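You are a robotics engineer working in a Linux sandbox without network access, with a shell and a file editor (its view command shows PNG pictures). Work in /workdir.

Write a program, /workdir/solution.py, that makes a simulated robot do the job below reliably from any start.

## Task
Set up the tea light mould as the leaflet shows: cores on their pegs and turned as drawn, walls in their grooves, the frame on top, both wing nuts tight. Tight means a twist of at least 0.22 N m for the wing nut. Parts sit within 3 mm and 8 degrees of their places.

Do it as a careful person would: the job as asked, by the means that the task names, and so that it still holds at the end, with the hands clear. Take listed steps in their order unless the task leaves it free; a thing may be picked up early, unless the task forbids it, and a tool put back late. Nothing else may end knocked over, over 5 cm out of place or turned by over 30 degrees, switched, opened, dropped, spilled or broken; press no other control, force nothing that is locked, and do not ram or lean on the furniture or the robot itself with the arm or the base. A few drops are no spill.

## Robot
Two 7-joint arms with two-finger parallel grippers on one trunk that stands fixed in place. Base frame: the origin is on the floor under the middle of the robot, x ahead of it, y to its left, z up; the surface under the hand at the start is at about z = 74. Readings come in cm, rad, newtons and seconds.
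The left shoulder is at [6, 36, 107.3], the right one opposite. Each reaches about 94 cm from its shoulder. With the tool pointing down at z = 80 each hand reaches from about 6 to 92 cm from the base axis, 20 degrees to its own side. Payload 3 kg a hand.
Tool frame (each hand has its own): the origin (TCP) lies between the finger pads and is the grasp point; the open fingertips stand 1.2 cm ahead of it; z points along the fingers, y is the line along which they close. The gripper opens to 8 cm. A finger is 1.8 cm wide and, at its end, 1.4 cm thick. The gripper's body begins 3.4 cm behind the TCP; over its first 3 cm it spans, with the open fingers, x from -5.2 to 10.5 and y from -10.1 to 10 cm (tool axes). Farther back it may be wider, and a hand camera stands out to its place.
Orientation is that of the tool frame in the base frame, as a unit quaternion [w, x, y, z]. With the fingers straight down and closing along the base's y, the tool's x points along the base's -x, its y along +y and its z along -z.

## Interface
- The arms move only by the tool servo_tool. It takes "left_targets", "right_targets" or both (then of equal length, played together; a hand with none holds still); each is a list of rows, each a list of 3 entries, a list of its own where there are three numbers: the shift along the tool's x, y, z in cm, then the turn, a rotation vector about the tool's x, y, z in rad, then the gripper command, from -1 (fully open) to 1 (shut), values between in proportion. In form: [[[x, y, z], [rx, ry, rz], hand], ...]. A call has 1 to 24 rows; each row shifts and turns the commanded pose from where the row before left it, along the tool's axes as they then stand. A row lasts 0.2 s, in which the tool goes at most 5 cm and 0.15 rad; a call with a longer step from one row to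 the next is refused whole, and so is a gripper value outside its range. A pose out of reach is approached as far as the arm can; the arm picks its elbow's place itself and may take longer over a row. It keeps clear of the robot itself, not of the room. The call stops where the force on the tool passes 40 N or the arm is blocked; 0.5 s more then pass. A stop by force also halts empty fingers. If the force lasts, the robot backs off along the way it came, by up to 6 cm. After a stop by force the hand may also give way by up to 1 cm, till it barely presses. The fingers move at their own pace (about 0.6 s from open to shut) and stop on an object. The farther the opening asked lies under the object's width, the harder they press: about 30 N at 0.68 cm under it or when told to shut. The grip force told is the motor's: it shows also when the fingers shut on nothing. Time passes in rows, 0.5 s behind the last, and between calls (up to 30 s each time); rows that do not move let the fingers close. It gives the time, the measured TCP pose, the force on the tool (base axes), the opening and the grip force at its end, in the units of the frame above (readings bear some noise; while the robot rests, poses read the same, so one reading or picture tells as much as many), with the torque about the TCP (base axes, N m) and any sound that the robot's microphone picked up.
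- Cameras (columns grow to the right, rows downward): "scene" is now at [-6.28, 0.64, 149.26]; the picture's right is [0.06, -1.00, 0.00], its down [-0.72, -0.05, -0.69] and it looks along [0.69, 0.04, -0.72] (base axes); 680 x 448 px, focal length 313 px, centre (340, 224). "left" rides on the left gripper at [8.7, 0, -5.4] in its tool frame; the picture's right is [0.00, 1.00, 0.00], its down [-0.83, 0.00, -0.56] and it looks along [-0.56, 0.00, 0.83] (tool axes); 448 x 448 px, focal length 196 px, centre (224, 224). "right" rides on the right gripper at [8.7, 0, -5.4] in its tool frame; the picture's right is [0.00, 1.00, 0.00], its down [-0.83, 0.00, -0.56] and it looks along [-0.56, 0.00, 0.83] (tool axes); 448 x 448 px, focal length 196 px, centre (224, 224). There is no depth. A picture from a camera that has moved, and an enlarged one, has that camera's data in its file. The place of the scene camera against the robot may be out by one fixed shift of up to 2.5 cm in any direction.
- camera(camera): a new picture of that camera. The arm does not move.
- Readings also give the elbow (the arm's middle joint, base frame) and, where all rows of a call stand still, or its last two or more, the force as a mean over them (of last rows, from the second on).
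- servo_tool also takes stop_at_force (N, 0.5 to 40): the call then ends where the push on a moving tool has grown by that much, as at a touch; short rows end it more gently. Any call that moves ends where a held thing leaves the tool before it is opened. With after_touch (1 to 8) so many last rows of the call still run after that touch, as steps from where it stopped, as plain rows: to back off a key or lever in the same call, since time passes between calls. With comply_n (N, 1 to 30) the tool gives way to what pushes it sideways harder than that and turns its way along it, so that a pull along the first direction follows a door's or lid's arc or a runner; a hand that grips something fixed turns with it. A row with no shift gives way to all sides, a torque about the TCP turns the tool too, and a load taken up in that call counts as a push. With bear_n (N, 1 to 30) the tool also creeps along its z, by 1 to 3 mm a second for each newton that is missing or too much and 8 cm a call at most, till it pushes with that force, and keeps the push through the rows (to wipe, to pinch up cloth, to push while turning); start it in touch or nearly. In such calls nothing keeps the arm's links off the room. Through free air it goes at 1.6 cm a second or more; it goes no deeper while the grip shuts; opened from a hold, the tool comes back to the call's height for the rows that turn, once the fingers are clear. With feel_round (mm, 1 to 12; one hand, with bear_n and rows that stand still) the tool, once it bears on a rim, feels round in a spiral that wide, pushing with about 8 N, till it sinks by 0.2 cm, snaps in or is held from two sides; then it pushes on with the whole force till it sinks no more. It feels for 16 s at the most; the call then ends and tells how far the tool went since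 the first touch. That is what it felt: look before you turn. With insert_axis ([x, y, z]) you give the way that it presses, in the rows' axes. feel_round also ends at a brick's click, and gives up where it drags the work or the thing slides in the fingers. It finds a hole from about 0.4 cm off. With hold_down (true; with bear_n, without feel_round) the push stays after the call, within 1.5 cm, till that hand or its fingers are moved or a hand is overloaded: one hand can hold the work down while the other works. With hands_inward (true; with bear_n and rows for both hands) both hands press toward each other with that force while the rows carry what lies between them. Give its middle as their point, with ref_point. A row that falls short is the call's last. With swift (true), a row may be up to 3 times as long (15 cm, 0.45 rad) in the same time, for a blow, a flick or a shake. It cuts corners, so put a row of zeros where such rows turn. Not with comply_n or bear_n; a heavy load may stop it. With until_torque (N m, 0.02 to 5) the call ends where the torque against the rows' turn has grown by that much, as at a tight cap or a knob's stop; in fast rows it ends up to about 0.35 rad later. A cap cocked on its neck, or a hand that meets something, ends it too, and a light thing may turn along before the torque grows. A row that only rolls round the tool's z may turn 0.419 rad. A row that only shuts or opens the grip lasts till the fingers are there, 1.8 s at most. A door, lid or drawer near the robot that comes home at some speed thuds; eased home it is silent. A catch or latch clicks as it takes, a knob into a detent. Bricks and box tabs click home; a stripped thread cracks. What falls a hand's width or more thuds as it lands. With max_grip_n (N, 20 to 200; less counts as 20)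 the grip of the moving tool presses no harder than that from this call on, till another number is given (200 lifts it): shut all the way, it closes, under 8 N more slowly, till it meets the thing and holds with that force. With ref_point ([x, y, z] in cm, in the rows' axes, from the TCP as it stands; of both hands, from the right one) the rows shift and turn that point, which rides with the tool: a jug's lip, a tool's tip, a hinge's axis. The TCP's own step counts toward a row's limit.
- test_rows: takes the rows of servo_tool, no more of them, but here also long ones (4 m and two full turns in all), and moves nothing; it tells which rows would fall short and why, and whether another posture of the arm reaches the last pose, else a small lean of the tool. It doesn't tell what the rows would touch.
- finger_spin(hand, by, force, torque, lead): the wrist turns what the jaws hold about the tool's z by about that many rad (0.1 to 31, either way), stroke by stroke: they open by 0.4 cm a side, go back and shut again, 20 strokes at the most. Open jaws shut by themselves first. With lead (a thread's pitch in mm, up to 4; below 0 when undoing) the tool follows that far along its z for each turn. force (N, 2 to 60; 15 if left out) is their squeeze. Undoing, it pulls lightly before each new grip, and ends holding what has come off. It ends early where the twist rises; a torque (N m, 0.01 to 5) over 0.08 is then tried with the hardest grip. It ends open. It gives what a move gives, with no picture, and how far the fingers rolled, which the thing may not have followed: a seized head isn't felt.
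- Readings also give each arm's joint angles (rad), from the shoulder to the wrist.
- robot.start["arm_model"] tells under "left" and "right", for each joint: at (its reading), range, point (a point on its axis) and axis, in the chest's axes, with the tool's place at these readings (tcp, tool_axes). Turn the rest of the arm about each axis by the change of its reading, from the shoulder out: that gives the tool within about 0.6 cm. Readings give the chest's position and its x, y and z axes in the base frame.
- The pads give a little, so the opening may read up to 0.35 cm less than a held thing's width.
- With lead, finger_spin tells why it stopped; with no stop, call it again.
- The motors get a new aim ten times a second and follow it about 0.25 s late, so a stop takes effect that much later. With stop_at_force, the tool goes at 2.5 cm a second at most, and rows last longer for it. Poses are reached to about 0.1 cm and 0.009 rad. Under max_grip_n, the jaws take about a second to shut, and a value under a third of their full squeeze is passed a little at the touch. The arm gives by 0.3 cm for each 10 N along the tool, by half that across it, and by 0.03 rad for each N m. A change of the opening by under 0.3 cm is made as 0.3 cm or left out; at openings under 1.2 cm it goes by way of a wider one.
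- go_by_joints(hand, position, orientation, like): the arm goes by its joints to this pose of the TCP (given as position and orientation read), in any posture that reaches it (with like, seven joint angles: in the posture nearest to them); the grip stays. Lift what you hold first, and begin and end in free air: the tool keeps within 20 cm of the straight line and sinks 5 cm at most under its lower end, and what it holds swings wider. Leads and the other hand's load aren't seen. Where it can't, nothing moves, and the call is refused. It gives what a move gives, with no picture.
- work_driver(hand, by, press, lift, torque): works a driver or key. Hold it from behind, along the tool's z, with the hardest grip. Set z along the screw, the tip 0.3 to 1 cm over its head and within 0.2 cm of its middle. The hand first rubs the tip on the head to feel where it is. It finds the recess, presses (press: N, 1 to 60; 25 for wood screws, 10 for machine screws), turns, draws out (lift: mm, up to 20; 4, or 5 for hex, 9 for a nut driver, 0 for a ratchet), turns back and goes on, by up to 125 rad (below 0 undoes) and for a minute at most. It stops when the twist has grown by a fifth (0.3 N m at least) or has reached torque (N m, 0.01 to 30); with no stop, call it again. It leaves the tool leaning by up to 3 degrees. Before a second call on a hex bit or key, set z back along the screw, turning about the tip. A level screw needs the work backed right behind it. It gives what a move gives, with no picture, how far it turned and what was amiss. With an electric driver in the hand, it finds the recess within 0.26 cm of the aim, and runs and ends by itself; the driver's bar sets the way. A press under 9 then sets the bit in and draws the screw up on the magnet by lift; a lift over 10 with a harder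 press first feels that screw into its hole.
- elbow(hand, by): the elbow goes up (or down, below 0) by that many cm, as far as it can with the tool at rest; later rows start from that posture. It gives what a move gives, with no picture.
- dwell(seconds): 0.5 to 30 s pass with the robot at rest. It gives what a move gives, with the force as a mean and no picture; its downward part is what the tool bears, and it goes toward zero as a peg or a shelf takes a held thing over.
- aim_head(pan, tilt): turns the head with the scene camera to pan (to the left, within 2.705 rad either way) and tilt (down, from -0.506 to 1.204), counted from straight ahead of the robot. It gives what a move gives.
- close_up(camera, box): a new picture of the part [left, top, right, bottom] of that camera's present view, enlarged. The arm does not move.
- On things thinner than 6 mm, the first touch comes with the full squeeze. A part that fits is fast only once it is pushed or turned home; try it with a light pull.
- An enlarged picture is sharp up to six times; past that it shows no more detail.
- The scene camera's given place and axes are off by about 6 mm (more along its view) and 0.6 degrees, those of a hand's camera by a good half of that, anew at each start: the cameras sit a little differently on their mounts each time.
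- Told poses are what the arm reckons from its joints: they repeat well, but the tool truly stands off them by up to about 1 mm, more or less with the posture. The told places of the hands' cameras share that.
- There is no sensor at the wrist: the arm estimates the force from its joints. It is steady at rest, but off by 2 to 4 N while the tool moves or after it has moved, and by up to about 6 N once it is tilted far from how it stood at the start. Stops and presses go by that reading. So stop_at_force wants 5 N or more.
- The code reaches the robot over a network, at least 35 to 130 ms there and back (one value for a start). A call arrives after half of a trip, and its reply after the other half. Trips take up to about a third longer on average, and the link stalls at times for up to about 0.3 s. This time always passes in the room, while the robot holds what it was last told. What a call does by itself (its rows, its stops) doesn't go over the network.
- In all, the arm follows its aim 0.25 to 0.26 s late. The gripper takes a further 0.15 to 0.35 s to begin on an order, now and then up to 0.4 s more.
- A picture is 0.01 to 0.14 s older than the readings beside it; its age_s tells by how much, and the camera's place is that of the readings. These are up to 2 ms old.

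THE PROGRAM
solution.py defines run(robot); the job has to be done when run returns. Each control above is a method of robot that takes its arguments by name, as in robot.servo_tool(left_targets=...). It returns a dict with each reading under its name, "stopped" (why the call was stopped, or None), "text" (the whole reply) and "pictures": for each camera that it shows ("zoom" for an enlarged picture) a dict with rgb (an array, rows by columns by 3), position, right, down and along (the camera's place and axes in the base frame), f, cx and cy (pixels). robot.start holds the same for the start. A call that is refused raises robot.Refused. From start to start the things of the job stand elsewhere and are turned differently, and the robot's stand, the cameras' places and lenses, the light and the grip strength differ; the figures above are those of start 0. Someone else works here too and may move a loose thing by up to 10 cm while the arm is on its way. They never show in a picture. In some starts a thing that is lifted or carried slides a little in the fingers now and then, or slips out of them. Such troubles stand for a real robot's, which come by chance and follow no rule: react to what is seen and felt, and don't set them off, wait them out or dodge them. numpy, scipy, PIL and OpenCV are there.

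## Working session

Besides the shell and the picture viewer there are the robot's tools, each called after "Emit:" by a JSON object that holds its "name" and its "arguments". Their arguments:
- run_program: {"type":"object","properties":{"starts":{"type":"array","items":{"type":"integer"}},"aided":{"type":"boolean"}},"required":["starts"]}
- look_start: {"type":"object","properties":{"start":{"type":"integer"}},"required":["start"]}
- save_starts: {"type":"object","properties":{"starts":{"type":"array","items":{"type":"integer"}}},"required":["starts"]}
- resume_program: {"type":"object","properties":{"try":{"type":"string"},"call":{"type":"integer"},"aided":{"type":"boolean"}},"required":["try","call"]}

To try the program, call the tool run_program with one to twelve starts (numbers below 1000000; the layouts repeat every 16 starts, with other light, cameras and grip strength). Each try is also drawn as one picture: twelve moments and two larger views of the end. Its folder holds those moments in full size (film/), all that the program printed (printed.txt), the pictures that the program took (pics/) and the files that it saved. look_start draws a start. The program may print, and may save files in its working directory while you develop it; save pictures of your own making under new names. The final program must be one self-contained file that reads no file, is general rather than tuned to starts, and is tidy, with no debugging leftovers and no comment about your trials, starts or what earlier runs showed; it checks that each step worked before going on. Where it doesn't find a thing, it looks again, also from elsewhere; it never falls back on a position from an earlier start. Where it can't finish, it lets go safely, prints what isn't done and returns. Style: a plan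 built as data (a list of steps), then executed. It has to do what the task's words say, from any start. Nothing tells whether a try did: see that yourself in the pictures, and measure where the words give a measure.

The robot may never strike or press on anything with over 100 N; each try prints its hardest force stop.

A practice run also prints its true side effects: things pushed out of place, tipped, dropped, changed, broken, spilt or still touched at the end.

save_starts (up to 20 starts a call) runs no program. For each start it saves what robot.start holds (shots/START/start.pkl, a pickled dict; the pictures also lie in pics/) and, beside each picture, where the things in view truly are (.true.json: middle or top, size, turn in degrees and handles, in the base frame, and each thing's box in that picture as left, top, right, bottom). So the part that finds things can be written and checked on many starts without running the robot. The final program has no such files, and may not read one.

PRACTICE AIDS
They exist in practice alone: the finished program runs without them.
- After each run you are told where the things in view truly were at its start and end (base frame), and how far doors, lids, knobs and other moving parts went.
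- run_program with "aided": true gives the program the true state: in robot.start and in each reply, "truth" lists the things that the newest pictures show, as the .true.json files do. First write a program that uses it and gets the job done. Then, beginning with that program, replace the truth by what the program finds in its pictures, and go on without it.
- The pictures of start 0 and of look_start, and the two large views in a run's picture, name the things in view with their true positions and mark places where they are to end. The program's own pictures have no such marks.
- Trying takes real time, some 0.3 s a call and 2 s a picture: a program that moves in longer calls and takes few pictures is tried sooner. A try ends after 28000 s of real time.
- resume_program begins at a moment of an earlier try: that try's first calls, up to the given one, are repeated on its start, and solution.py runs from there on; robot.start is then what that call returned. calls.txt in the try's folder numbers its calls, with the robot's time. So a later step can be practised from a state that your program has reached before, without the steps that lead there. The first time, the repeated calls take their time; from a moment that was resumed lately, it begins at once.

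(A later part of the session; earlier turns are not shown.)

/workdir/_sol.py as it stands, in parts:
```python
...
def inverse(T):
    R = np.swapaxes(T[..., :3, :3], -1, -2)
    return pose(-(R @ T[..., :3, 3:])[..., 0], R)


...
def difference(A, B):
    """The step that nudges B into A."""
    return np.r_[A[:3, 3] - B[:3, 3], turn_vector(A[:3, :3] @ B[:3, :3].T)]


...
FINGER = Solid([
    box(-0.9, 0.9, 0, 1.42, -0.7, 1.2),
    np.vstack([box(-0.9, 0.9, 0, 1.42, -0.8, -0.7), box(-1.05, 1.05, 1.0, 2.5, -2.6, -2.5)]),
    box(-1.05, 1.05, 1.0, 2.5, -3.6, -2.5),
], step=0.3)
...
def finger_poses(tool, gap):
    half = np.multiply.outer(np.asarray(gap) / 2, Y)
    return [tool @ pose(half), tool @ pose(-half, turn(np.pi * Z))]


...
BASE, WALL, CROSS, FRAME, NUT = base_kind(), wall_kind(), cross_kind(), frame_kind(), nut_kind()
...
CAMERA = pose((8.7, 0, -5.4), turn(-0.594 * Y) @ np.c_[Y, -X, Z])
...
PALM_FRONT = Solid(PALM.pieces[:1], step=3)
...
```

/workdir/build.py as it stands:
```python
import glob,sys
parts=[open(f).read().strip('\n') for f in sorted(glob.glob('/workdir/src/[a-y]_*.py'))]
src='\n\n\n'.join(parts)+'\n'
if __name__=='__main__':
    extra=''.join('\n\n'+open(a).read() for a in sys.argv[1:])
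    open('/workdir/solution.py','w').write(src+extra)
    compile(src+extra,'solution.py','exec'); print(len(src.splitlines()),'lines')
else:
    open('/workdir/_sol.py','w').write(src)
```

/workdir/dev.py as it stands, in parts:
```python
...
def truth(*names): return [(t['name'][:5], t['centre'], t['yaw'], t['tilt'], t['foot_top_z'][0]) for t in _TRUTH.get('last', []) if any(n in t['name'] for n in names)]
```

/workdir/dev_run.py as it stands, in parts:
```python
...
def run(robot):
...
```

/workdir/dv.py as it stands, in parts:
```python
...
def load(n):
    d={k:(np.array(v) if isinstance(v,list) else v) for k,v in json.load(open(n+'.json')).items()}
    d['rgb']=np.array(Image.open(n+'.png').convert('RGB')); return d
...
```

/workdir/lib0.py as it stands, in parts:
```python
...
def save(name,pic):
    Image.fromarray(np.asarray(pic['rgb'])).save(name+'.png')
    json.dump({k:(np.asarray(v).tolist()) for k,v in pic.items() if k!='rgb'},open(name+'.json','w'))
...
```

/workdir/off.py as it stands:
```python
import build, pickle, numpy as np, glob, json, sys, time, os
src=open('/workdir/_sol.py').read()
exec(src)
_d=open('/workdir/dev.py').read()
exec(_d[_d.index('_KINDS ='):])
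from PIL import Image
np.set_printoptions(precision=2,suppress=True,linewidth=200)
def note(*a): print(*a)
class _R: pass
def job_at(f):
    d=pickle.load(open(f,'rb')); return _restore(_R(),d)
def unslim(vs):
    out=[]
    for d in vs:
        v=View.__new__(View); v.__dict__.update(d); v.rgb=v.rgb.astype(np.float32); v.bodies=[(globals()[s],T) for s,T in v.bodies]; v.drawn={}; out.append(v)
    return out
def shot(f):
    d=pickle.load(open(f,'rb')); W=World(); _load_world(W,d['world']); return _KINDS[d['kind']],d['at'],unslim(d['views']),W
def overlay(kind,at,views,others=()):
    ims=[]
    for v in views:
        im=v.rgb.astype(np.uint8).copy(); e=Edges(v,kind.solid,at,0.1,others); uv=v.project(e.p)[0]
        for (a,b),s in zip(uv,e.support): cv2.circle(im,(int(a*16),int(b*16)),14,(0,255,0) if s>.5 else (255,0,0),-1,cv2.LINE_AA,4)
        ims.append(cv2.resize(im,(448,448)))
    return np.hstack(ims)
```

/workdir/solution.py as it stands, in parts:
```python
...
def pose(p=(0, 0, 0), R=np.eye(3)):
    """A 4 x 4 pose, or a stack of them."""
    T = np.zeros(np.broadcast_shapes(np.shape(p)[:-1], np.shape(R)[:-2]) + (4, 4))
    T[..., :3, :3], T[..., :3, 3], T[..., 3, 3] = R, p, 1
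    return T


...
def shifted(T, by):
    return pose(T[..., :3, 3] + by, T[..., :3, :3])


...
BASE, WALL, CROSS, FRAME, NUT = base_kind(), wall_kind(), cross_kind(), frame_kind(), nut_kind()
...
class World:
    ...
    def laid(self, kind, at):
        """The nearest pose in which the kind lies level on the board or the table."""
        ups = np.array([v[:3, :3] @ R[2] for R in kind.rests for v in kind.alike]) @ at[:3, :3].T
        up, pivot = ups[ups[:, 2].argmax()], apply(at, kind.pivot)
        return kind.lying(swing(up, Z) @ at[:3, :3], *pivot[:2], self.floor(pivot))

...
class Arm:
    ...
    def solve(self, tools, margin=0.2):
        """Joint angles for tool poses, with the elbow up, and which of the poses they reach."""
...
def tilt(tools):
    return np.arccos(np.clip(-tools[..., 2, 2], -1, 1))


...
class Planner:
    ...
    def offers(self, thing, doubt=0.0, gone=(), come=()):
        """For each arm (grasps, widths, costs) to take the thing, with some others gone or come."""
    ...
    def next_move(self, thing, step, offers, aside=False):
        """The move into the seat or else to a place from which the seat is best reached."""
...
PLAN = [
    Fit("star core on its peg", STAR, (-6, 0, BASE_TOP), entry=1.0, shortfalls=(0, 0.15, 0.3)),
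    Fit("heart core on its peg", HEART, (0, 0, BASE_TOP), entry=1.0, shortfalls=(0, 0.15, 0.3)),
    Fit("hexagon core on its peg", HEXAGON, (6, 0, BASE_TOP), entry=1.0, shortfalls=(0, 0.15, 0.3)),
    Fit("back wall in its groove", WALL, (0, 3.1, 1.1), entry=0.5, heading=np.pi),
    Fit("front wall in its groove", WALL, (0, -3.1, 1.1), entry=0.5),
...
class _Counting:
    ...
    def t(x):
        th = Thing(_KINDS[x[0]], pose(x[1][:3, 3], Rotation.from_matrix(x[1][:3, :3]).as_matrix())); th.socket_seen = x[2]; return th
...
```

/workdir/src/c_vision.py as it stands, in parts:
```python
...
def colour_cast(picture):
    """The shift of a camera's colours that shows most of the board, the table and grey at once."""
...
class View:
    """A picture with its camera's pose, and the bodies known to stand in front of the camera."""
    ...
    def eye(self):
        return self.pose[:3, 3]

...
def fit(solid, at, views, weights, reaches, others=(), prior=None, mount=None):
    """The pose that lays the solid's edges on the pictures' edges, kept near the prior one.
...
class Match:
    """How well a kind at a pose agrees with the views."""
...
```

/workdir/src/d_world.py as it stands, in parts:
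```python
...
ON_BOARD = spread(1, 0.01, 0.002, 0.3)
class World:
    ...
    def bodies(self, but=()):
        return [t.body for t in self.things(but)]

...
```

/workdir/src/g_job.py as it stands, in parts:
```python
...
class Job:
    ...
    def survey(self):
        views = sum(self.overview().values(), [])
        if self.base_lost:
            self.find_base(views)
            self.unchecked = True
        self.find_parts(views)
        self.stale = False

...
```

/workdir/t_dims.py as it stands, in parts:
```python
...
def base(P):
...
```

View /tmp/a.png

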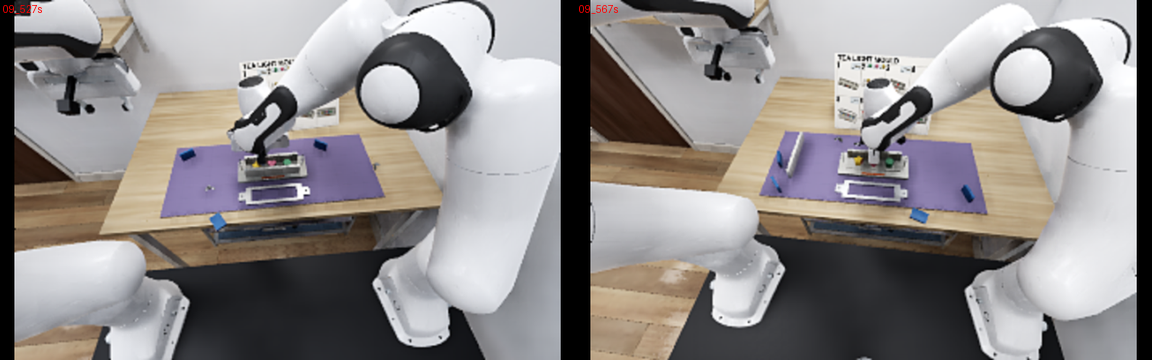

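```bash
cd /workdir && grep -l test_rows *.py runs/*/solution.py | head; grep -h -A3 -i "test_rows\|would fall\|all rows" runs/0*/printed.txt | head -12 | cut -c1-400; cat > /tmp/t.py <<'EOF'
exec(open('/workdir/off.py').read())
for f in ('030_start2/cp356','030_start6/cp418'):
    job=job_at('runs/%s.pkl'%f); W=job.world; P=job.planner; step=PLAN[8]
    th=[t for t in W.loose if t.kind is CROSS][0]; th.pose=W.laid(CROSS,th.pose)
    m=P.next_move(th,step,P.offers(th)); a=m.arm
    A=th.pose@m.grasp; B=m.to@m.grasp
    print(a.side,m.cost,m.home,'A',A[:3,3],A[:3,2],A[:3,0],'B',B[:3,3],B[:3,2],B[:3,0])
    print(a.solve(np.array([A,shifted(A,5*Z),B,shifted(B,8*Z)])))
    print(a.limits.T)
    for arm,(g,w,c) in P.offers(th).items():
        k=np.argsort(c)[:60]; print(arm.side,np.isfinite(c).sum(),[(round(c[i],1),int(np.degrees(tilt(th.pose@g[i]))),float(w[i])) for i in k[::6]])
EOF
python3 /tmp/t.py
```

```text
runs/008_start3/solution.py
{'stopped': None, 'text': 'left hand would fall short: row 2 (row 2: the arm is stretched; short by 36.5 cm and 0.0 rad; no clear posture reaches the last pose from here)', 'left hand would fall short': 'row 2 (row 2: the arm is stretched; short by 36.5 cm and 0.0 rad; no clear posture reaches the last pose from here)', 'pictures': {}}
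base0 [58.98  3.   88.66] [58.85, 2.87, 88.63] [0.326, 0.789, 0.206, 1.363, 0.131, 1.527, 0.469]
base1 [47.29  3.   89.27] [47.31, 2.92, 89.36] [0.503, 0.19, 0.169, 2.391, -0.379, 0.433, 0.998]
base2 [54.8   2.77 91.24] [54.89, 2.8, 91.24] [0.422, 0.297, 0.145, 2.169, 0.403, 0.557, 1.799]
right 20.7384925300105 True A [29.74 22.33 75.78] [ 0.38 -0.6  -0.71] [ 0.38 -0.6   0.71] B [51.75 -9.5  82.26] [-0.    0.71 -0.71] [ 0.01 -0.71 -0.71]
(array([[ 1.29,  1.06,  0.08,  1.26, -0.6 ,  1.48, -0.53],
       [ 1.27,  0.96,  0.11,  1.31, -0.61,  1.53, -0.54],
       [ 0.01,  0.43,  0.39,  2.3 ,  1.37,  0.58, -2.48],
       [ 0.09,  0.21,  0.3 ,  2.37,  1.28,  0.7 , -2.28]]), array([ True,  True,  True,  True]))
[[-2.86 -1.73 -2.86  0.1  -2.86 -0.58 -3.65]
 [ 2.86  1.73  2.86  3.04  2.86  3.12  2.08]]
left 26 [(np.float64(6.4), 14, 4.0), (np.float64(7.5), 30, 4.0), (np.float64(8.2), 14, 4.0), (np.float64(8.5), 30, 4.0), (np.float64(13.1), 45, 4.0), (np.float64(inf), 59, 4.0), (np.float64(inf), 44, 4.0), (np.float64(inf), 44, 4.0), (np.float64(inf), 44, 4.0), (np.float64(inf), 44, 4.0)]
right 54 [(np.float64(5.5), 0, 4.0), (np.float64(5.7), 0, 4.0), (np.float64(7.0), 14, 4.0), (np.float64(7.1), 14, 4.0), (np.float64(8.3), 29, 4.0), (np.float64(8.4), 14, 4.0), (np.float64(8.8), 0, 4.0), (np.float64(8.9), 0, 4.0), (np.float64(9.3), 45, 5.7), (np.float64(inf), 59, 4.0)]
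right 19.264014781660247 True A [ 27.13 -13.59  75.78] [ 0.67 -0.23 -0.71] [ 0.67 -0.23  0.71] B [48.49 -7.01 82.29] [-0.01  0.71 -0.71] [ 0.01 -0.71 -0.71]
(array([[ 0.66,  0.35,  0.4 ,  2.78, -1.73,  0.91, -0.08],
       [ 0.57,  0.12,  0.5 ,  2.86, -1.58,  0.83, -0.24],
       [ 0.09,  0.4 ,  0.4 ,  2.36,  1.49,  0.55, -2.53],
       [ 0.16,  0.16,  0.32,  2.43,  1.37,  0.65, -2.3 ]]), array([ True,  True,  True,  True]))
[[-2.86 -1.73 -2.86  0.1  -2.86 -0.58 -3.65]
 [ 2.86  1.73  2.86  3.04  2.86  3.12  2.08]]
left 44 [(np.float64(4.7), 0, 5.7), (np.float64(4.9), 0, 5.7), (np.float64(6.2), 14, 5.7), (np.float64(7.4), 30, 5.7), (np.float64(7.6), 14, 5.7), (np.float64(8.1), 0, 5.7), (np.float64(8.2), 14, 5.7), (np.float64(13.5), 45, 5.7), (np.float64(inf), 59, 4.0), (np.float64(inf), 44, 4.0)]
right 39 [(np.float64(5.2), 0, 5.7), (np.float64(6.0), 14, 5.7), (np.float64(7.0), 29, 5.7), (np.float64(7.6), 14, 5.7), (np.float64(7.9), 29, 5.7), (np.float64(8.5), 0, 5.7), (np.float64(11.2), 45, 5.7), (np.float64(inf), 59, 4.0), (np.float64(inf), 44, 4.0), (np.float64(inf), 59, 4.0)]
```

```bash
cd /workdir && grep -E "mount" runs/030_start*/log.txt | cut -c10-130; sed -n '/STEP front wall/,$p' runs/030_start9/log.txt | sed -n '1,26p' | cut -c1-170
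```

```text
start0/log.txt: 197 mount right [-1.31  0.22  0.24  0.02  2.16  1.26] base [76.81 14.74 74.8 ] yaw -90.14
start0/log.txt: 219 mount left [ 0.24 -0.06 -0.68 -0.18  0.    0.2 ] base [76.61 14.81 74.8 ] yaw -89.82
start1/log.txt: 109 mount right [ 0.   -0.1   0.83 -0.02 -0.09 -0.04] base [51.19 10.01 74.8 ] yaw -89.42
start1/log.txt: 133 mount left [-0.3  -0.1   0.62 -0.03  0.19 -0.57] base [51.32 10.   74.81] yaw -88.94
start1/log.txt:1878   STOP servo_tool stopped in row 22 (left hand): the torque grew by the amount asked; the commanded p
start1/log.txt:1878 stroke left h0.00 came 2.86 stopped in row 22 (left hand): the torque grew by the amount asked; the c
start1/log.txt:1923   STOP servo_tool stopped in row 14 (right hand): the torque grew by the amount asked; the commanded 
start1/log.txt:1923 stroke right h-0.01 came 1.78 stopped in row 14 (right hand): the torque grew by the amount asked; th
start1/log.txt:1950   STOP servo_tool stopped in row 4 (left hand): the torque grew by the amount asked; the commanded po
start1/log.txt:1950 stroke left h-1.00 came 0.35 stopped in row 4 (left hand): the torque grew by the amount asked; the c
start11/log.txt: 115 mount right [-0.15  0.41  0.39  0.1   0.04  0.1 ] base [68.9  -0.34 74.8 ] yaw -83.11
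start11/log.txt: 139 mount left [ 0.34  0.08  0.2  -0.53  0.01 -0.1 ] base [68.9  -0.14 74.8 ] yaw -82.70
start14/log.txt: 111 mount right [ 0.3  -0.41 -0.05 -0.26  0.25 -0.04] base [47.28 -9.09 74.82] yaw 87.70
start14/log.txt: 132 mount left [-0.05 -0.06  0.21 -0.09  1.21 -0.84] base [47.26 -9.23 74.81] yaw 89.51
start2/log.txt: 107 mount right [-0.05 -0.12 -0.29 -0.05  0.53 -0.46] base [51.7   0.83 74.8 ] yaw -88.93
start2/log.txt: 123 mount left [ 0.07  0.23  0.02  0.07 -0.36  0.02] base [51.64  0.79 74.8 ] yaw -89.37
start5/log.txt: 119 mount right [-0.26  0.   -0.12  0.22 -0.03 -0.06] base [65.4   0.01 74.8 ] yaw -90.12
start5/log.txt: 142 mount left [-0.19 -0.15  0.42  0.14  0.03  0.04] base [65.49  0.04 74.8 ] yaw -89.94
start6/log.txt: 105 mount right [-0.01 -0.04  0.09  0.19 -0.18  0.22] base [48.43  3.24 74.8 ] yaw -89.16
start6/log.txt: 123 mount left [ 0.13 -0.1   0.02  0.13  0.07  0.06] base [48.36  3.25 74.79] yaw -89.24
start9/log.txt: 112 mount right [ 0.2  -0.08 -0.07  0.15  0.44  0.04] base [60.48  8.08 74.81] yaw 63.38
start9/log.txt: 129 mount left [-0.02 -0.01  0.05 -0.28  0.4  -0.32] base [60.37  8.04 74.8 ] yaw 63.54
 622 STEP front wall in its groove cp 257
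 637     o048_loc_grooved e0.91 c0.86 [43.28 38.37 77.05] moved [-0.02  0.02 -0.06] up [-0.  0.  1.] off level 0.02
 638   move grooved wall left cost 2.2 w1.20 tilt 0>0 home grasp [0.  0.  4.8]
 643     o049_tr_grooved e0.91 c0.97 [ 0.   -0.06  0.  ] [ 0.  -0.  -0.1]
 646   gap 1.16 32.9 [-0.4, -0.3, 1.4]
 648     o050_tr_grooved e0.84 c0.96 [ 0.03  0.   -0.05] [-0.  -0.7 -0.1]
 648   move grooved wall left cost 0.2 w1.16 tilt 0>1 home grasp [ 0.   -0.01  4.85]
 653     o051_tr_grooved e0.84 c0.95 [ 0.02 -0.05  0.01] [-0.   0.3  0.2]
 654     o052_tr_mould e0.91 c0.92 [-0.08 -0.02 -0.  ] [ 0.  -0.   0.1]
 657     o053_tr_grooved e0.80 c0.95 [-0.02 -0.02  0.02] [-0.3  0.1 -0.1]
 657     o054_tr_mould e0.80 c0.75 [ 0.01 -0.04  0.  ] [ 0. -0.  0.]
 660 insert 0 0 left 0.23 [0.4, 2.1, 2.0]
 690 feel [ 0.46  0.51 -0.22] [10.6, 12.1, 7.0] 592.4
 693 TROUBLE a move of the left arm ended early: the arm fell short @ bring shift let_go go call 287
 735 parts cros(62.3,40.9) cros(67.5,-8.4) cros(56.8,-31.0) cros(58.5,34.1) clam(39.9,7.5) wing(48.0,-12.5) wing(45.3,45.6)
 752     o056_tr_mould e0.61 c0.75 [ 0.2   0.04 -0.  ] [ 0.1 -0.   0.3]
 752   check back wall in i e0.71 [ 0.01  0.02 -0.04] 0.07  
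 752   check front wall in  e0.89 [ 0.32  0.49 -0.04] 0.59 BAD o057_fit_grooved.jpg
 758   check front wall in  e0.88 [0.35 0.4  0.08] 0.57 BAD o058_fit_grooved.jpg
 758 TROUBLE the grooved wall is not in its place @ catch_up inspect call 306
 801 parts cros(62.3,40.9) cros(67.5,-8.4) cros(58.5,34.1) cros(56.8,-31.0) clam(39.9,7.5) groo(60.7,13.1) wing(48.0,-12.5) wing(45.3,45.6)
 822     o060_tr_mould e0.64 c0.82 [ 0.02 -0.02  0.  ] [ 0.  0. -0.]
 822   check back wall in i e0.72 [ 0.01 -0.   -0.02] 0.04  
 822 STEP front wall in its groove cp 322
 837     o061_loc_grooved e0.60 c0.74 [64.2   9.92 80.  ] moved [ 3.52 -3.14  4.57] up [ 0.06 -0.63  0.77] off level 4.61
 846     o062_loc_grooved e0.93 c0.99 [63.01  7.71 78.15] moved [-1.19 -2.21 -1.85] up [-0.   -0.01  1.  ] off level 1.11
```

```bash
cd /workdir && cat > cat_im.py <<'EOF'
import sys,glob
from PIL import Image
d=sys.argv[1]; sc=float(sys.argv[2])
ims=[Image.open(glob.glob('/workdir/runs/%s/%s*.jpg'%(d,f))[0]) for f in sys.argv[3:]]
tiles=[i.crop((x,0,x+448,448)) for i in ims for x in range(0,i.width,448)]
n=min(len(tiles),4); rows=(len(tiles)+n-1)//n; s=int(448*sc)
o=Image.new('RGB',(n*s,rows*s))
for k,t in enumerate(tiles): o.paste(t.resize((s,s),Image.LANCZOS),((k%n)*s,(k//n)*s))
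o.save('/tmp/a.png')
EOF
python3 cat_im.py 030_start9 0.9 o056 o057
```

```text
(no output)
```

View /tmp/a.png

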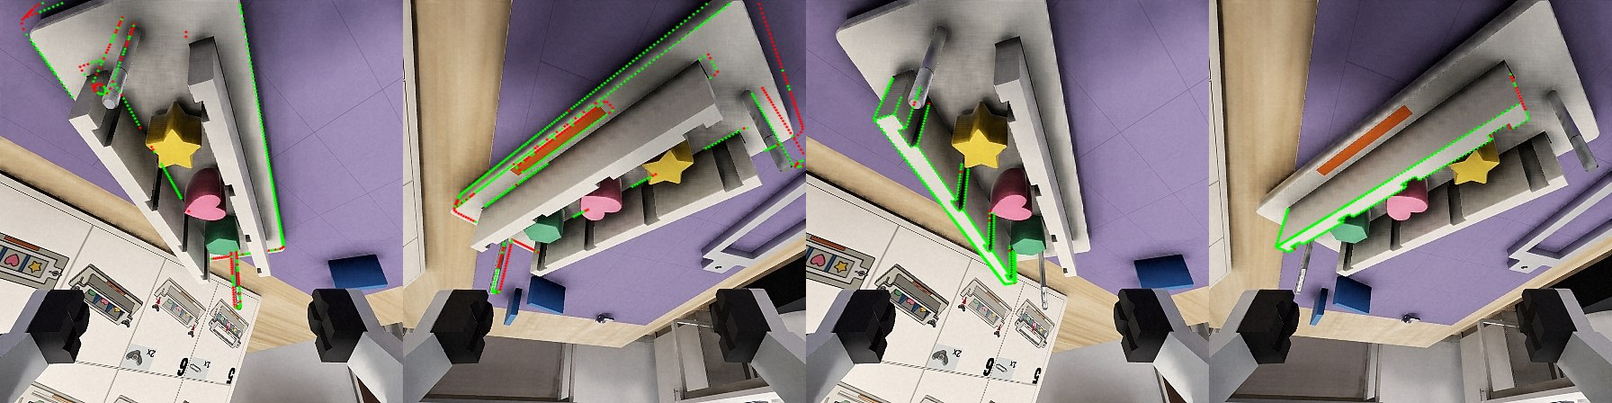

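```bash
cd /workdir && sed -n '/STEP back wall/,$p' runs/030_start14/log.txt | grep -v parts | sed -n '1,24p' | cut -c1-150; grep -n "BAD" runs/030_start14/log.txt | cut -c1-120
```

```text
 503 STEP back wall in its groove cp 210
 510     o036_loc_grooved e0.87 c0.69 [ 56.25 -33.63  77.07] moved [-0.03 -0.06  0.06] up [ 0.   -0.01 -1.  ] off level 0.04
 510   move grooved wall right cost 1.1 w1.20 tilt 0>0 home grasp [ 0.   0.  -0.3]
 513     o037_tr_grooved e0.92 c0.95 [-0.05  0.    0.  ] [ 0.  -0.  -0.1]
 517   gap 1.15 28.5 [-1.5, 0.3, 1.2]
 519     o038_tr_grooved e0.82 c0.96 [ 0.03 -0.01  0.05] [-0.1  0.2  0.2]
 519   move grooved wall right cost 0.3 w1.15 tilt 0>0 home grasp [ 0.01 -0.03 -0.25]
 524     o039_tr_grooved e0.88 c0.97 [ 0.04  0.07 -0.1 ] [0.3 0.3 0.1]
 524     o040_tr_mould e0.93 c0.97 [ 0.04 -0.01  0.01] [-0.  -0.1 -0.1]
 527     o041_tr_grooved e0.88 c0.96 [ 0.01  0.09 -0.04] [ 0.1  0.  -0.1]
 528     o042_tr_mould e0.93 c0.90 [-0.02 -0.02  0.01] [-0. -0. -0.]
 533 insert 0 0 left 0.12 [0.8, 2.8, 2.1]
 540     o043_tr_mould e0.90 c0.90 [-0.    0.01 -0.  ] [0.  0.  0.1]
 540   check back wall in i e0.87 [-0.04 -0.24  0.22] 0.53 BAD o044_fit_grooved.jpg
 544   check back wall in i e0.89 [-0.04 -0.23  0.23] 0.53 BAD o045_fit_grooved.jpg
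 544 TROUBLE the grooved wall is not in its place @ catch_up inspect call 242
 607     o047_tr_mould e0.89 c0.99 [-0.03  0.01  0.  ] [-0.  0. -0.]
 607   check hexagon core o e0.81 [ 0.02  0.01 -0.01] 0.10  
 607 STEP back wall in its groove cp 258
 614     o048_loc_grooved e0.86 c0.96 [44.08 -9.2  78.46] moved [-0.01  0.    0.05] up [-0.02 -0.   -1.  ] off level 1.66
 623     o049_loc_wing e0.33 c0.69 [41.88 -4.13 78.23] moved [-0.86  2.23  2.4 ] up [-0.11 -0.12 -0.99] off level 2.71
 623 TROUBLE the wing nut is not where it was @ bring clear_away examine call 267
 682     o051_tr_mould e0.88 c0.96 [0.02 0.01 0.  ] [0. 0. 0.]
 682   check hexagon core o e0.84 [ 0.02 -0.   -0.  ] 0.09  
78: 540   check back wall in i e0.87 [-0.04 -0.24  0.22] 0.53 BAD o044_fit_grooved.jpg
79: 544   check back wall in i e0.89 [-0.04 -0.23  0.23] 0.53 BAD o045_fit_grooved.jpg
105: 720   check back wall in i e0.87 [-0.01 -0.16  0.24] 0.52 BAD o061_fit_grooved.jpg
106: 727   check back wall in i e0.85 [-0.03 -0.17  0.26] 0.57 BAD o062_fit_grooved.jpg
125: 841   check back wall in i e0.88 [-0.04 -0.19  0.22] 0.51 BAD o074_fit_grooved.jpg
126: 847   check back wall in i e0.89 [-0.01 -0.21  0.25] 0.53 BAD o075_fit_grooved.jpg
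145: 972   check back wall in i e0.86 [-0.03 -0.2   0.24] 0.51 BAD o087_fit_grooved.jpg
146: 979   check back wall in i e0.88 [-0.01 -0.2   0.22] 0.54 BAD o088_fit_grooved.jpg
196:1316   check back wall in i e0.87 [ 0.19 -0.13  0.25] 0.50 BAD o116_fit_grooved.jpg
197:1323   check back wall in i e0.88 [ 0.2  -0.16  0.24] 0.51 BAD o117_fit_grooved.jpg
213:1517   check back wall in i e0.89 [-0.03 -0.15  0.19] 0.45 BAD o127_fit_grooved.jpg
214:1524   check back wall in i e0.84 [ 0.   -0.14  0.25] 0.56 BAD o128_fit_grooved.jpg
222:1597   check back wall in i e0.89 [-0.02 -0.17  0.19] 0.49 BAD o133_fit_grooved.jpg
223:1605   check back wall in i e0.89 [-0.02 -0.15  0.21] 0.48 BAD o134_fit_grooved.jpg
```

```bash
cd /workdir && python3 cat_im.py 030_start14 0.9 o041 o042 o044; sed -n '/STEP back wall/,$p' runs/030_start14/log.txt | grep -E "check back|tr_grooved|move grooved|STEP (back|front)" | sed -n '8,80p' | grep -B4 check | cut -c6-110 | grep -v "^$" | tail -32
```

```text
    o071_tr_grooved e0.88 c0.96 [-0.   -0.01  0.01] [ 0. -0.  0.]
  check back wall in i e0.88 [-0.04 -0.19  0.22] 0.51 BAD o074_fit_grooved.jpg
  check back wall in i e0.89 [-0.01 -0.21  0.25] 0.53 BAD o075_fit_grooved.jpg
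    o081_tr_grooved e0.87 c0.97 [0.05 0.11 0.07] [0.4 0.3 0.1]
  move grooved wall right cost 0.4 w1.15 tilt 1>1 home grasp [-0.09 -0.06 -0.23]
    o082_tr_grooved e0.87 c0.96 [-0.01  0.05 -0.04] [ 0.  -0.1 -0. ]
    o084_tr_grooved e0.89 c0.96 [ 0.02  0.03 -0.01] [ 0.   0.1 -0.1]
  check back wall in i e0.86 [-0.03 -0.2   0.24] 0.51 BAD o087_fit_grooved.jpg
  check back wall in i e0.88 [-0.01 -0.2   0.22] 0.54 BAD o088_fit_grooved.jpg
    o094_tr_grooved e0.87 c0.94 [ 0.05  0.04 -0.05] [0.5 0.4 0.4]
  move grooved wall right cost 0.3 w1.15 tilt 1>1 home grasp [ 5.97 -0.03 -0.31]
    o095_tr_grooved e0.87 c0.94 [-0.01  0.    0.01] [ 0.1 -0.1  0. ]
    o097_tr_grooved e0.88 c0.94 [-0.    0.02 -0.03] [-0.  -0.1 -0.1]
  check back wall in i e0.76 [-0.01 -0.16  0.14] 0.31  
    o109_tr_grooved e0.80 c0.88 [-0.04 -0.03 -0.09] [ 0.8 -0.3  0.1]
    o111_tr_grooved e0.79 c0.89 [-0.03 -0.06 -0.03] [-0.2 -0.2  0.2]
  move grooved wall left cost 7.0 w1.13 tilt 2>3 [49.78 12.83 74.8 ] grasp [ 0.13 -0.24  5.01]
    o113_tr_grooved e0.73 c0.86 [ 0.11 -0.09 -0.01] [ 0.7  0.9 -0.4]
  check back wall in i e0.87 [ 0.19 -0.13  0.25] 0.50 BAD o116_fit_grooved.jpg
  check back wall in i e0.88 [ 0.2  -0.16  0.24] 0.51 BAD o117_fit_grooved.jpg
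STEP back wall in its groove cp 564
STEP back wall in its groove cp 594
  check back wall in i e0.89 [-0.03 -0.15  0.19] 0.45 BAD o127_fit_grooved.jpg
  check back wall in i e0.84 [ 0.   -0.14  0.25] 0.56 BAD o128_fit_grooved.jpg
STEP back wall in its groove cp 625
  check back wall in i e0.89 [-0.02 -0.17  0.19] 0.49 BAD o133_fit_grooved.jpg
  check back wall in i e0.89 [-0.02 -0.15  0.21] 0.48 BAD o134_fit_grooved.jpg
    o140_tr_grooved e0.85 c0.97 [-0.13 -0.1   0.07] [-0.3 -1.1  1.1]
  move grooved wall left cost 1.4 w1.15 tilt 1>1 home grasp [ 1.28  0.2  -0.23]
    o141_tr_grooved e0.88 c0.97 [-0.02 -0.04 -0.08] [-0.4 -0.1  0.1]
    o143_tr_grooved e0.87 c0.97 [ 0.03 -0.    0.01] [-0.1  0.1  0.1]
  check back wall in i e0.92 [0.03 0.02 0.01] 0.07  
```

View /tmp/a.png

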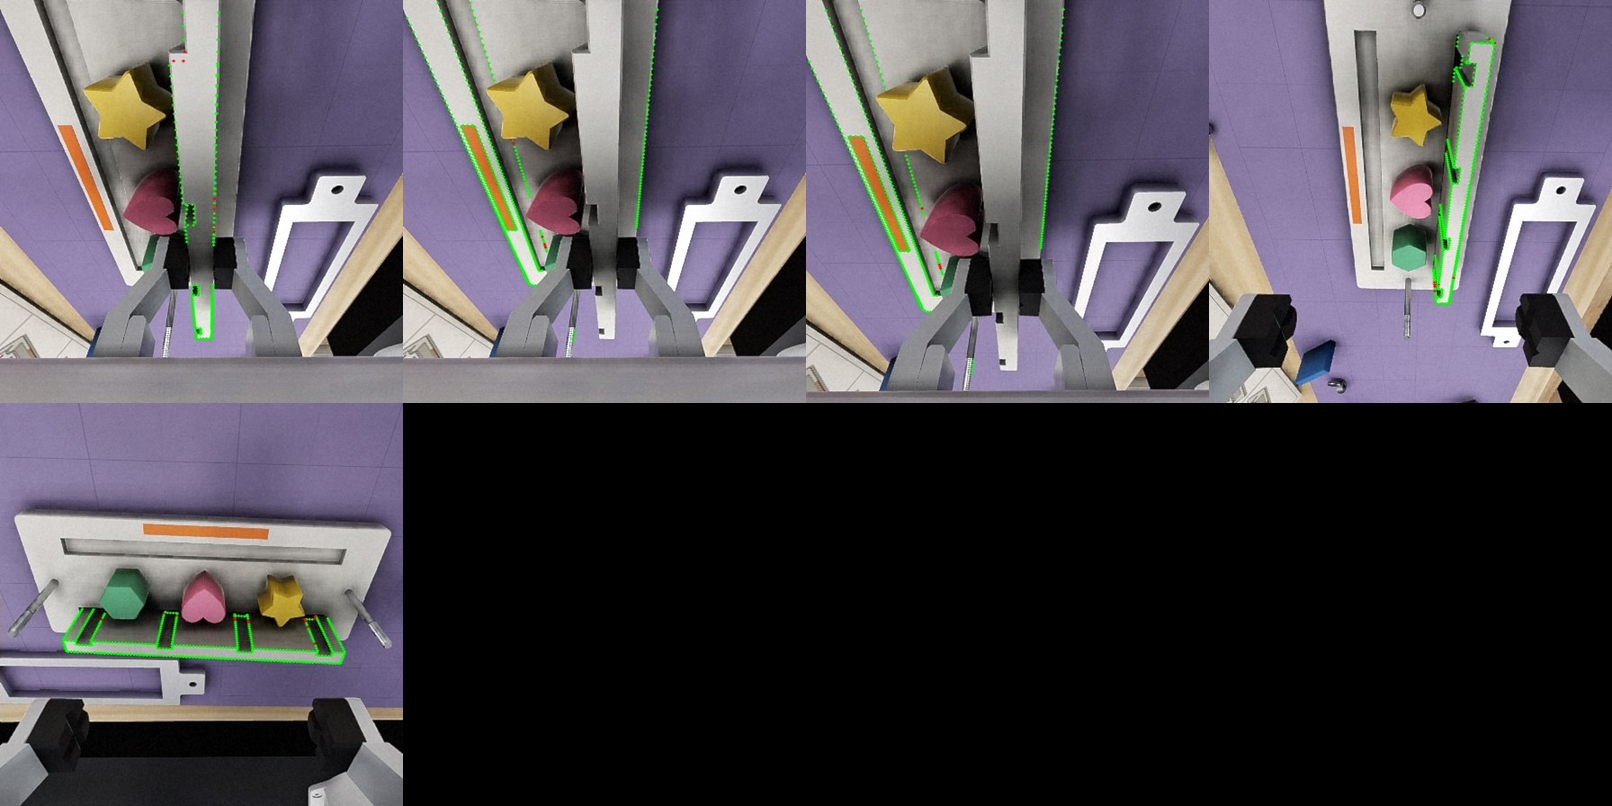

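```bash
cd /workdir && ls runs/030_start14/pics | head -60 | tr '\n' ' '; python3 -c "
import json,glob
f=sorted(glob.glob('runs/030_start14/pics/*zoom*.json'))[0]; print(f,open(f).read()[:900])
t=json.load(open('survey/14/truth.json')); print([x for x in t if x['name']=='mould base'][0])
"; cat dv.py | head -20
```

```text
000_left.json 000_left.png 000_right.json 000_right.png 000_scene.json 000_scene.png 003_scene.json 003_scene.png 006_left.json 006_left.png 009_left.json 009_left.png 012_right.json 012_right.png 015_right.json 015_right.png 018_zoom.json 018_zoom.png 019_zoom.json 019_zoom.png 024_zoom.json 024_zoom.png 025_zoom.json 025_zoom.png 028_zoom.json 028_zoom.png 029_zoom.json 029_zoom.png 033_zoom.json 033_zoom.png 034_zoom.json 034_zoom.png 040_zoom.json 040_zoom.png 041_zoom.json 041_zoom.png 043_zoom.json 043_zoom.png 044_zoom.json 044_zoom.png 048_zoom.json 048_zoom.png 049_zoom.json 049_zoom.png 051_zoom.json 051_zoom.png 052_zoom.json 052_zoom.png 058_zoom.json 058_zoom.png 060_zoom.json 060_zoom.png 063_zoom.json 063_zoom.png 065_zoom.json 065_zoom.png 069_left.json 069_left.png 071_left.json 071_left.png runs/030_start14/pics/018_zoom.json {"position": [42.69, -11.34, 99.79], "right": [-0.3864, 0.9223, -0.0005], "down": [0.8956, 0.3753, 0.239], "along": [0.2206, 0.0919, -0.971], "f": 535.8, "cx": 352.4, "cy": 299.1, "age_s": 0.02}
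{'name': 'mould base', 'centre': [47.3, -9.3, 78.8], 'size': [27.0, 10.8, 8.0], 'yaw': 87.0, 'tilt': 0, 'foot_top_z': [74.8, 82.8]}
import json,numpy as np,cv2
from PIL import Image
def load(n):
    d={k:(np.array(v) if isinstance(v,list) else v) for k,v in json.load(open(n+'.json')).items()}
    d['rgb']=np.array(Image.open(n+'.png').convert('RGB')); return d
def proj(pic,P):
    d=np.asarray(P,float)-pic['position']
    z=d@pic['along']
    return np.stack([pic['cx']+pic['f']*(d@pic['right'])/z,pic['cy']+pic['f']*(d@pic['down'])/z],-1)
def back(pic,uv,z):
    uv=np.asarray(uv,float)
    d=pic['along']+((uv[...,:1]-pic['cx'])*pic['right']+(uv[...,1:]-pic['cy'])*pic['down'])/pic['f']
    return pic['position']+d*((z-pic['position'][2])/d[...,2:])
def tile(ims,cols,out):
    h=max(i.shape[0] for i in ims);w=max(i.shape[1] for i in ims)
    W=np.zeros((h*((len(ims)+cols-1)//cols),w*cols,3),np.uint8)
    for k,i in enumerate(ims):
        if i.ndim==2: i=np.dstack([i]*3)
        W[(k//cols)*h:(k//cols)*h+i.shape[0],(k%cols)*w:(k%cols)*w+i.shape[1]]=i
    Image.fromarray(W).save(out)
```

```bash
cd /workdir && cat > t_cal.py <<'EOF'
exec(open('/workdir/off.py').read())
from dv import load
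def zview(f,cast):
    p=load(f); v=View(p,cast); T=v.pose@inverse(CAMERA); v.bodies=[(PALM_FRONT,T)]+[(FINGER,F) for F in finger_poses(T,8)]; return v
def cal_data(run):
    d='/workdir/runs/%s/'%run
    cp=min(glob.glob(d+'cp*.pkl'),key=lambda f:int(f.split('cp')[-1][:-4])); n=int(cp.split('cp')[-1][:-4])
    job=job_at(cp); z=sorted(f[:-5] for f in glob.glob(d+'pics/*zoom.json') if int(os.path.basename(f)[:3])<=n)[-16:]
    cast={s:colour_cast(load(d+'pics/000_'+s)) for s in('left','right')}
    V={'right':[zview(f,cast['right']) for f in z[:8]],'left':[zview(f,cast['left']) for f in z[8:]]}
    sv=sorted(f for f in glob.glob(d+'o*survey.pkl')); k=[i for i,f in enumerate(sv)]
    W0=shot(sv[1 if run.endswith('start0') else 0])[3]
    return job,V,W0
def yaw(T): return np.degrees(np.arctan2(T[1,0],T[0,0]))
def show(tag,at,m,V,others):
    print('  ',tag,difference(m,np.eye(4))*[1,1,1,57,57,57],at[:2,3],'%.2f'%yaw(at),'e%.2f'%Match(BASE,at,V,others).edges,np.array([Match(BASE,at,[v],others).edges for v in V]),flush=True)
if __name__=='__main__':
  for s in sys.argv[1:]:
    job,V,W0=cal_data('030_start'+s); W=job.world; others=W.bodies([W.base]); print(s,W0.base.pose[:2,3],yaw(W0.base.pose))
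    for a in job.arms[::-1]:
        v=V[a.side]; print('   eyes',[(x.eye-W.base.pose[:3,3]).round().tolist() for x in v[::2]])
        for x in v: x.pose=x.told@a.mount
        at=fit(BASE.solid,W.base.pose,v,ON_BOARD,(.25,.17,.12,.08),others); show(a.side,at,a.mount,v,others)
        m=a.mount
        for k in range(2):
            at,m=fit(BASE.solid,at,v,ON_BOARD,(.5,.35,.25,.17,.12,.08,.08),others,W.laid(BASE,at),m); show('again',at,m,v,others)
EOF
python3 t_cal.py 14 0 1 | cut -c1-170
```

```text
14 [47.52 -9.54] 87.56427570554175
   eyes [[-5.0, -2.0, 25.0], [11.0, -5.0, 22.0], [0.0, -17.0, 18.0], [12.0, 12.0, 18.0]]
   right [ 0.3  -0.41 -0.05 -0.26  0.25 -0.04] [47.28 -9.09] 87.70 e0.91 [0.93 0.91 0.91 0.89 0.91 0.93 0.89 0.88]
   again [ 0.31 -0.41 -0.05 -0.26  0.24 -0.03] [47.28 -9.09] 87.69 e0.91 [0.94 0.91 0.91 0.89 0.91 0.92 0.89 0.88]
   again [ 0.3  -0.41 -0.05 -0.26  0.25 -0.04] [47.28 -9.09] 87.69 e0.92 [0.94 0.91 0.91 0.89 0.91 0.92 0.89 0.88]
   eyes [[0.0, 12.0, 22.0], [16.0, 7.0, 17.0]]
   left [-0.05 -0.06  0.21 -0.09  1.21 -0.84] [47.25 -9.18] 89.52 e0.89 [0.92 0.91 0.82]
   again [ 0.23  0.02  0.25  0.02  0.23 -0.05] [47.16 -9.2 ] 88.30 e0.92 [0.93 0.92 0.88]
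   again [ 0.23  0.02  0.25  0.01  0.23 -0.06] [47.16 -9.2 ] 88.31 e0.92 [0.93 0.92 0.87]
0 [76.98 14.49] -89.56572044770645
   eyes [[-15.0, -7.0, 17.0], [-6.0, -16.0, 17.0], [5.0, 2.0, 24.0], [-19.0, 8.0, 20.0]]
   right [-1.31  0.22  0.24  0.02  2.16  1.26] [76.68 14.77] -89.23 e0.48 [0.54 0.5  0.57 0.41 0.36 0.39 0.42 0.56]
   again [-0.52  0.02  0.79 -0.11 -0.14 -0.24] [76.76 14.85] -89.19 e0.91 [0.85 0.92 0.91 0.92 0.92 0.86 0.87 0.9 ]
   again [-0.52  0.02  0.79 -0.12 -0.13 -0.24] [76.76 14.85] -89.19 e0.91 [0.84 0.92 0.91 0.92 0.92 0.87 0.87 0.9 ]
   eyes [[-11.0, -12.0, 17.0], [-16.0, -0.0, 17.0], [0.0, -21.0, 20.0], [5.0, 2.0, 24.0]]
   left [ 0.24 -0.06 -0.68 -0.18  0.    0.2 ] [76.63 14.74] -89.74 e0.37 [0.33 0.36 0.41 0.22 0.31 0.22 0.19 0.87]
   again [-0.31  1.4  -0.46  2.97  1.02 -0.1 ] [76.76 14.72] -89.15 e0.48 [0.34 0.61 0.67 0.22 0.37 0.55 0.47 0.62]
   again [-0.44  1.51 -0.33  3.22  1.27 -0.06] [76.79 14.76] -89.16 e0.49 [0.34 0.63 0.67 0.21 0.36 0.6  0.54 0.59]
1 [51.24 10.11] -89.67175773392445
   eyes [[-5.0, -11.0, 22.0], [-4.0, 4.0, 25.0], [12.0, -12.0, 18.0], [15.0, 7.0, 18.0]]
   right [ 0.   -0.1   0.83 -0.02 -0.09 -0.04] [51.2  10.01] -89.42 e0.90 [0.92 0.89 0.9  0.88 0.89 0.92 0.86 0.87]
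   again [-0.03 -0.1   0.83 -0.03 -0.01 -0.15] [51.2  10.01] -89.28 e0.90 [0.92 0.88 0.9  0.88 0.89 0.92 0.87 0.86]
   again [-0.02 -0.1   0.83 -0.03 -0.01 -0.15] [51.2  10.01] -89.29 e0.90 [0.92 0.88 0.9  0.88 0.89 0.92 0.87 0.86]
   eyes [[-4.0, 4.0, 25.0]]
   left [-0.3  -0.1   0.62 -0.03  0.19 -0.57] [51.3  10.04] -88.97 e0.92 [0.91 0.92]
   again [-0.01 -0.18  0.65 -0.04 -0.36 -0.08] [51.3  10.12] -89.56 e0.94 [0.93 0.92]
   again [-0.   -0.19  0.65 -0.04 -0.36 -0.08] [51.3  10.13] -89.56 e0.94 [0.93 0.92]
```

```bash
cd /workdir && sed -n '/STEP first cross/,$p' runs/030_start5/log.txt | grep -v parts | grep -E "check|STEP|move|gap|TROUBLE|loc" | cut -c6-130 | head -48; sed -n '/STEP frame/,$p' runs/030_start5/log.txt | head -14 | cut -c6-130
```

```text
STEP first cross wall in its grooves cp 393
    o076_loc_cross e0.77 c0.88 [ 64.14 -27.72  76.8 ] moved [-0.   -0.02  0.1 ] up [-0. -0.  1.] off level 0.00
  move cross wall right cost 5.2 w1.00 tilt 0>0 home grasp [0.   0.   4.15]
  gap 0.93 29.2 [0.8, -1.7, 0.7]
  move cross wall right cost 4.6 w0.93 tilt 0>2 home grasp [0.17 0.02 4.16]
  check back wall in i e0.91 [ 0.01 -0.04 -0.01] 0.06  
  check front wall in  e0.86 [-0.01 -0.05 -0.01] 0.09  
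  check second cross w e0.89 [ 0.03 -0.03 -0.04] 0.08  
  check third cross wa e0.86 [-0.04 -0.08 -0.01] 0.11  
  check first cross wa e0.85 [ 0.06 -0.04 -0.02] 0.08  
STEP fourth cross wall in its grooves cp 427
    o084_loc_cross e0.88 c0.97 [69.02 21.91 76.74] moved [ 0.06 -0.09  0.01] up [ 0. -0.  1.] off level 0.06
  move cross wall left cost 7.6 w5.70 tilt 0>0 home grasp [0.  0.  4.3]
  gap 5.63 29.1 [0.0, -0.4, 0.4]
  move cross wall left cost 5.7 w5.63 tilt 0>2 home grasp [ 0.16 -0.04  4.22]
TROUBLE the cross wall does not go into its place @ bring shift insert call 496
  move cross wall left cost 11.0 w5.63 tilt 3>3 [65.51 27.03 74.8 ] grasp [-0.36  0.    4.49]
TROUBLE the cross wall slipped out of the fingers @ catch_up free_hands set_down travel cross go follow check_load call 498
  check back wall in i e0.92 [ 0.04 -0.01 -0.06] 0.10  
  check front wall in  e0.92 [ 0.02 -0.06 -0.03] 0.09  
  check second cross w e0.86 [ 0.02 -0.02 -0.02] 0.06  
  check third cross wa e0.77 [ 0.03 -0.05  0.03] 0.08  
  check first cross wa e0.81 [ 0.07 -0.04 -0.02] 0.09  
STEP fourth cross wall in its grooves cp 515
    o105_loc_cross e0.75 c0.98 [67.94 27.22 75.3 ] moved [-0.   -0.05  0.  ] up [ 1.  0. -0.] off level 0.00
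  move cross wall left cost 29.0 w4.00 tilt 45>45 [59.53 35.05 77.65] grasp [1.28 2.57 2.  ]
  gap 3.89 28.9 [0.7, -1.9, -1.3]
  move cross wall left cost 21.5 w3.89 tilt 45>43 [59.53 35.05 77.65] grasp [1.17 2.56 1.98]
TROUBLE the cross wall slipped out of the fingers @ bring shift set_down travel cross go follow check_load call 530
  check back wall in i e0.93 [ 0.04 -0.01  0.01] 0.06  
  check front wall in  e0.88 [ 0.02 -0.06  0.01] 0.11  
  check second cross w e0.89 [-0.   -0.02 -0.01] 0.05  
  check third cross wa e0.87 [ 0.01 -0.04 -0.  ] 0.08  
  check first cross wa e0.84 [ 0.07 -0.05  0.  ] 0.10  
STEP fourth cross wall in its grooves cp 548
    o110_loc_cross e0.80 c0.98 [67.59 27.61 75.23] moved [ 0.65 -0.05 -0.07] up [ 1.   -0.01 -0.01] off level 0.11
  move cross wall left cost 31.1 w4.00 tilt 44>45 [59.53 31.05 77.65] grasp [ 1.28 -2.57  2.  ]
  gap 3.87 28.8 [0.1, 0.8, 2.7]
  move cross wall left cost 21.2 w3.87 tilt 44>44 [56.53 31.06 77.65] grasp [ 1.04 -2.69  1.93]
STEP fourth cross wall in its grooves cp 571
    o114_loc_cross e0.82 c0.98 [56.52 32.96 77.65] moved [-0.   -0.09 -0.  ] up [ 0. -1. -0.] off level 0.00
  move cross wall left cost 12.2 w1.00 tilt 45>45 home grasp [ 0.   -1.01  4.14]
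  gap 0.94 29.1 [1.9, -2.4, -0.8]
  move cross wall left cost 9.2 w0.94 tilt 45>46 home grasp [ 0.12 -1.04  4.14]
  check back wall in i e0.92 [ 0.01  0.03 -0.03] 0.08  
  check front wall in  e0.93 [ 0.01 -0.07 -0.06] 0.13  
  check second cross w e0.87 [ 0.03 -0.02 -0.05] 0.08  
  check third cross wa e0.80 [ 0.01 -0.02 -0.04] 0.08  
STEP frame on top cp 610
    o122_loc_clamp e0.84 c0.65 [53.68  0.08 75.3 ] moved [ 0.07 -0.    0.06] up [0. 0. 1.] off level 0.00
  move clamp frame left cost 8.9 w1.20 tilt 0>0 home grasp [0.  3.1 1.3]
    o123_tr_clamp e0.89 c0.81 [-0.01  0.02 -0.  ] [-0. -0. -0.]
  gap 1.18 28.8 [1.7, -2.3, 0.8]
    o124_tr_clamp e0.89 c0.85 [-0.09  0.09  0.07] [ 0.2 -0.2  0.1]
  move clamp frame left cost 1.5 w1.18 tilt 0>0 home grasp [-0.08  3.01  1.24]
    o125_tr_clamp e0.72 c0.59 [0.02 0.04 0.11] [ 0.2 -0.2  0. ]
    o126_tr_mould e0.81 c0.80 [-0.05  0.02  0.  ] [-0.  0.  0.]
    o127_tr_clamp e0.63 c0.62 [ 0.01 -0.05  0.06] [-0.4 -0.2 -0.2]
    o128_tr_mould e0.91 c0.97 [ 0.02 -0.02  0.  ] [0. 0. 0.]
insert 0 0 left 0.66 [2.1, 0.2, -1.0]
  STOP servo_tool stopped in row 5 (left hand): it sank and bears again, or is held from two sides; the comm
feel [-0.25 -0.04  0.6 ] [1.1, 0.9, -0.5] 1293.6
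```

```bash
cd /workdir && python3 cat_im.py 030_start5 0.9 o127 o128 o133; sed -n '/STEP frame/,$p' runs/030_start5/log.txt | sed -n '15,30p' | cut -c6-130; grep -A6 "STEP frame" runs/030_start1/log.txt runs/030_start14/log.txt | grep move | cut -c1-150
```

```text
    o129_tr_clamp e0.73 c0.59 [0.01 0.03 0.19] [ 0.1 -0.3  0.1]
    o130_tr_mould e0.83 c0.83 [-0.27 -0.03 -0.  ] [ 0.  -0.   0.3]
insert 0.15 0.0 left 0.88 [0.7, 1.3, -2.9]
  STOP servo_tool stopped in row 5 (left hand): it sank and bears again, or is held from two sides; the comm
feel [-0.18 -0.26  0.73] [-0.5, 0.1, -0.8] 1310.7
    o131_tr_clamp e0.73 c0.57 [0.01 0.02 0.05] [ 0.2 -0.2  0.2]
    o132_tr_mould e0.84 c0.83 [-0.32 -0.34 -0.  ] [-0.  0. -1.]
insert 0.046352549156242116 0.142658477444273 left 0.78 [1.0, 0.0, -1.6]
  STOP servo_tool stopped in row 5 (left hand): it sank and bears again, or is held from two sides; the comm
feel [0.11 0.35 0.73] [2.9, 2.4, -0.1] 1324.6
    o133_tr_clamp e0.59 c0.58 [ 0.   -0.02 -0.03] [ 0.2 -0.2 -0.1]
    o134_tr_mould e0.83 c0.84 [-0.06  0.19  0.  ] [ 0.   0.  -0.4]
insert -0.12135254915624209 0.08816778784387098 left 0.71 [0.4, 0.1, -0.7]
feel [0.09 0.56 0.62] [1.0, 3.9, 6.5] 1350.5
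TROUBLE a move of the left arm ended early: the arm fell short @ bring shift insert go call 660
TROUBLE there is no place for the clamp frame @ catch_up free_hands call 660
runs/030_start1/log.txt- 921     o084_loc_clamp e0.79 c0.67 [39.4   9.92 75.29] moved [-0.03  0.02 -0.03] up [0. 0. 1.] off level 0.02
runs/030_start1/log.txt- 922   move clamp frame left cost 8.1 w1.20 tilt 0>0 home grasp [0.  3.1 1.3]
runs/030_start1/log.txt- 938   move clamp frame left cost 1.4 w1.17 tilt 0>0 home grasp [-0.03  3.04  1.28]
runs/030_start14/log.txt-2152     o195_loc_clamp e0.77 c0.55 [34.79  4.05 75.3 ] moved [-0.02  0.07 -0.37] up [0. 0. 1.] off level 0.01
runs/030_start14/log.txt-2152   move clamp frame right cost 7.4 w7.40 tilt 0>0 home grasp [0.  0.  1.3]
runs/030_start14/log.txt-2221     o199_loc_wing e0.45 c0.73 [ 45.63 -15.9   78.97] moved [ 3.24 -1.05  3.14] up [-0.44  0.89 -0.09] off level 3.91
runs/030_start14/log.txt-2231     o200_loc_wing e0.43 c0.96 [ 46.88 -18.99  79.17] moved [ 1.25 -3.09  0.2 ] up [0.28 0.18 0.94] off level 4.07
runs/030_start14/log.txt-2282     o203_loc_clamp e0.83 c0.66 [34.73  4.13 75.3 ] moved [-0.06  0.09  0.  ] up [0. 0. 1.] off level 0.02
runs/030_start14/log.txt-2283   move clamp frame right cost 8.4 w7.40 tilt 0>0 home grasp [3.  0.  1.3]
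runs/030_start14/log.txt-2292   move clamp frame right cost 1.5 w7.37 tilt 0>0 home grasp [2.98 0.03 1.2 ]
```

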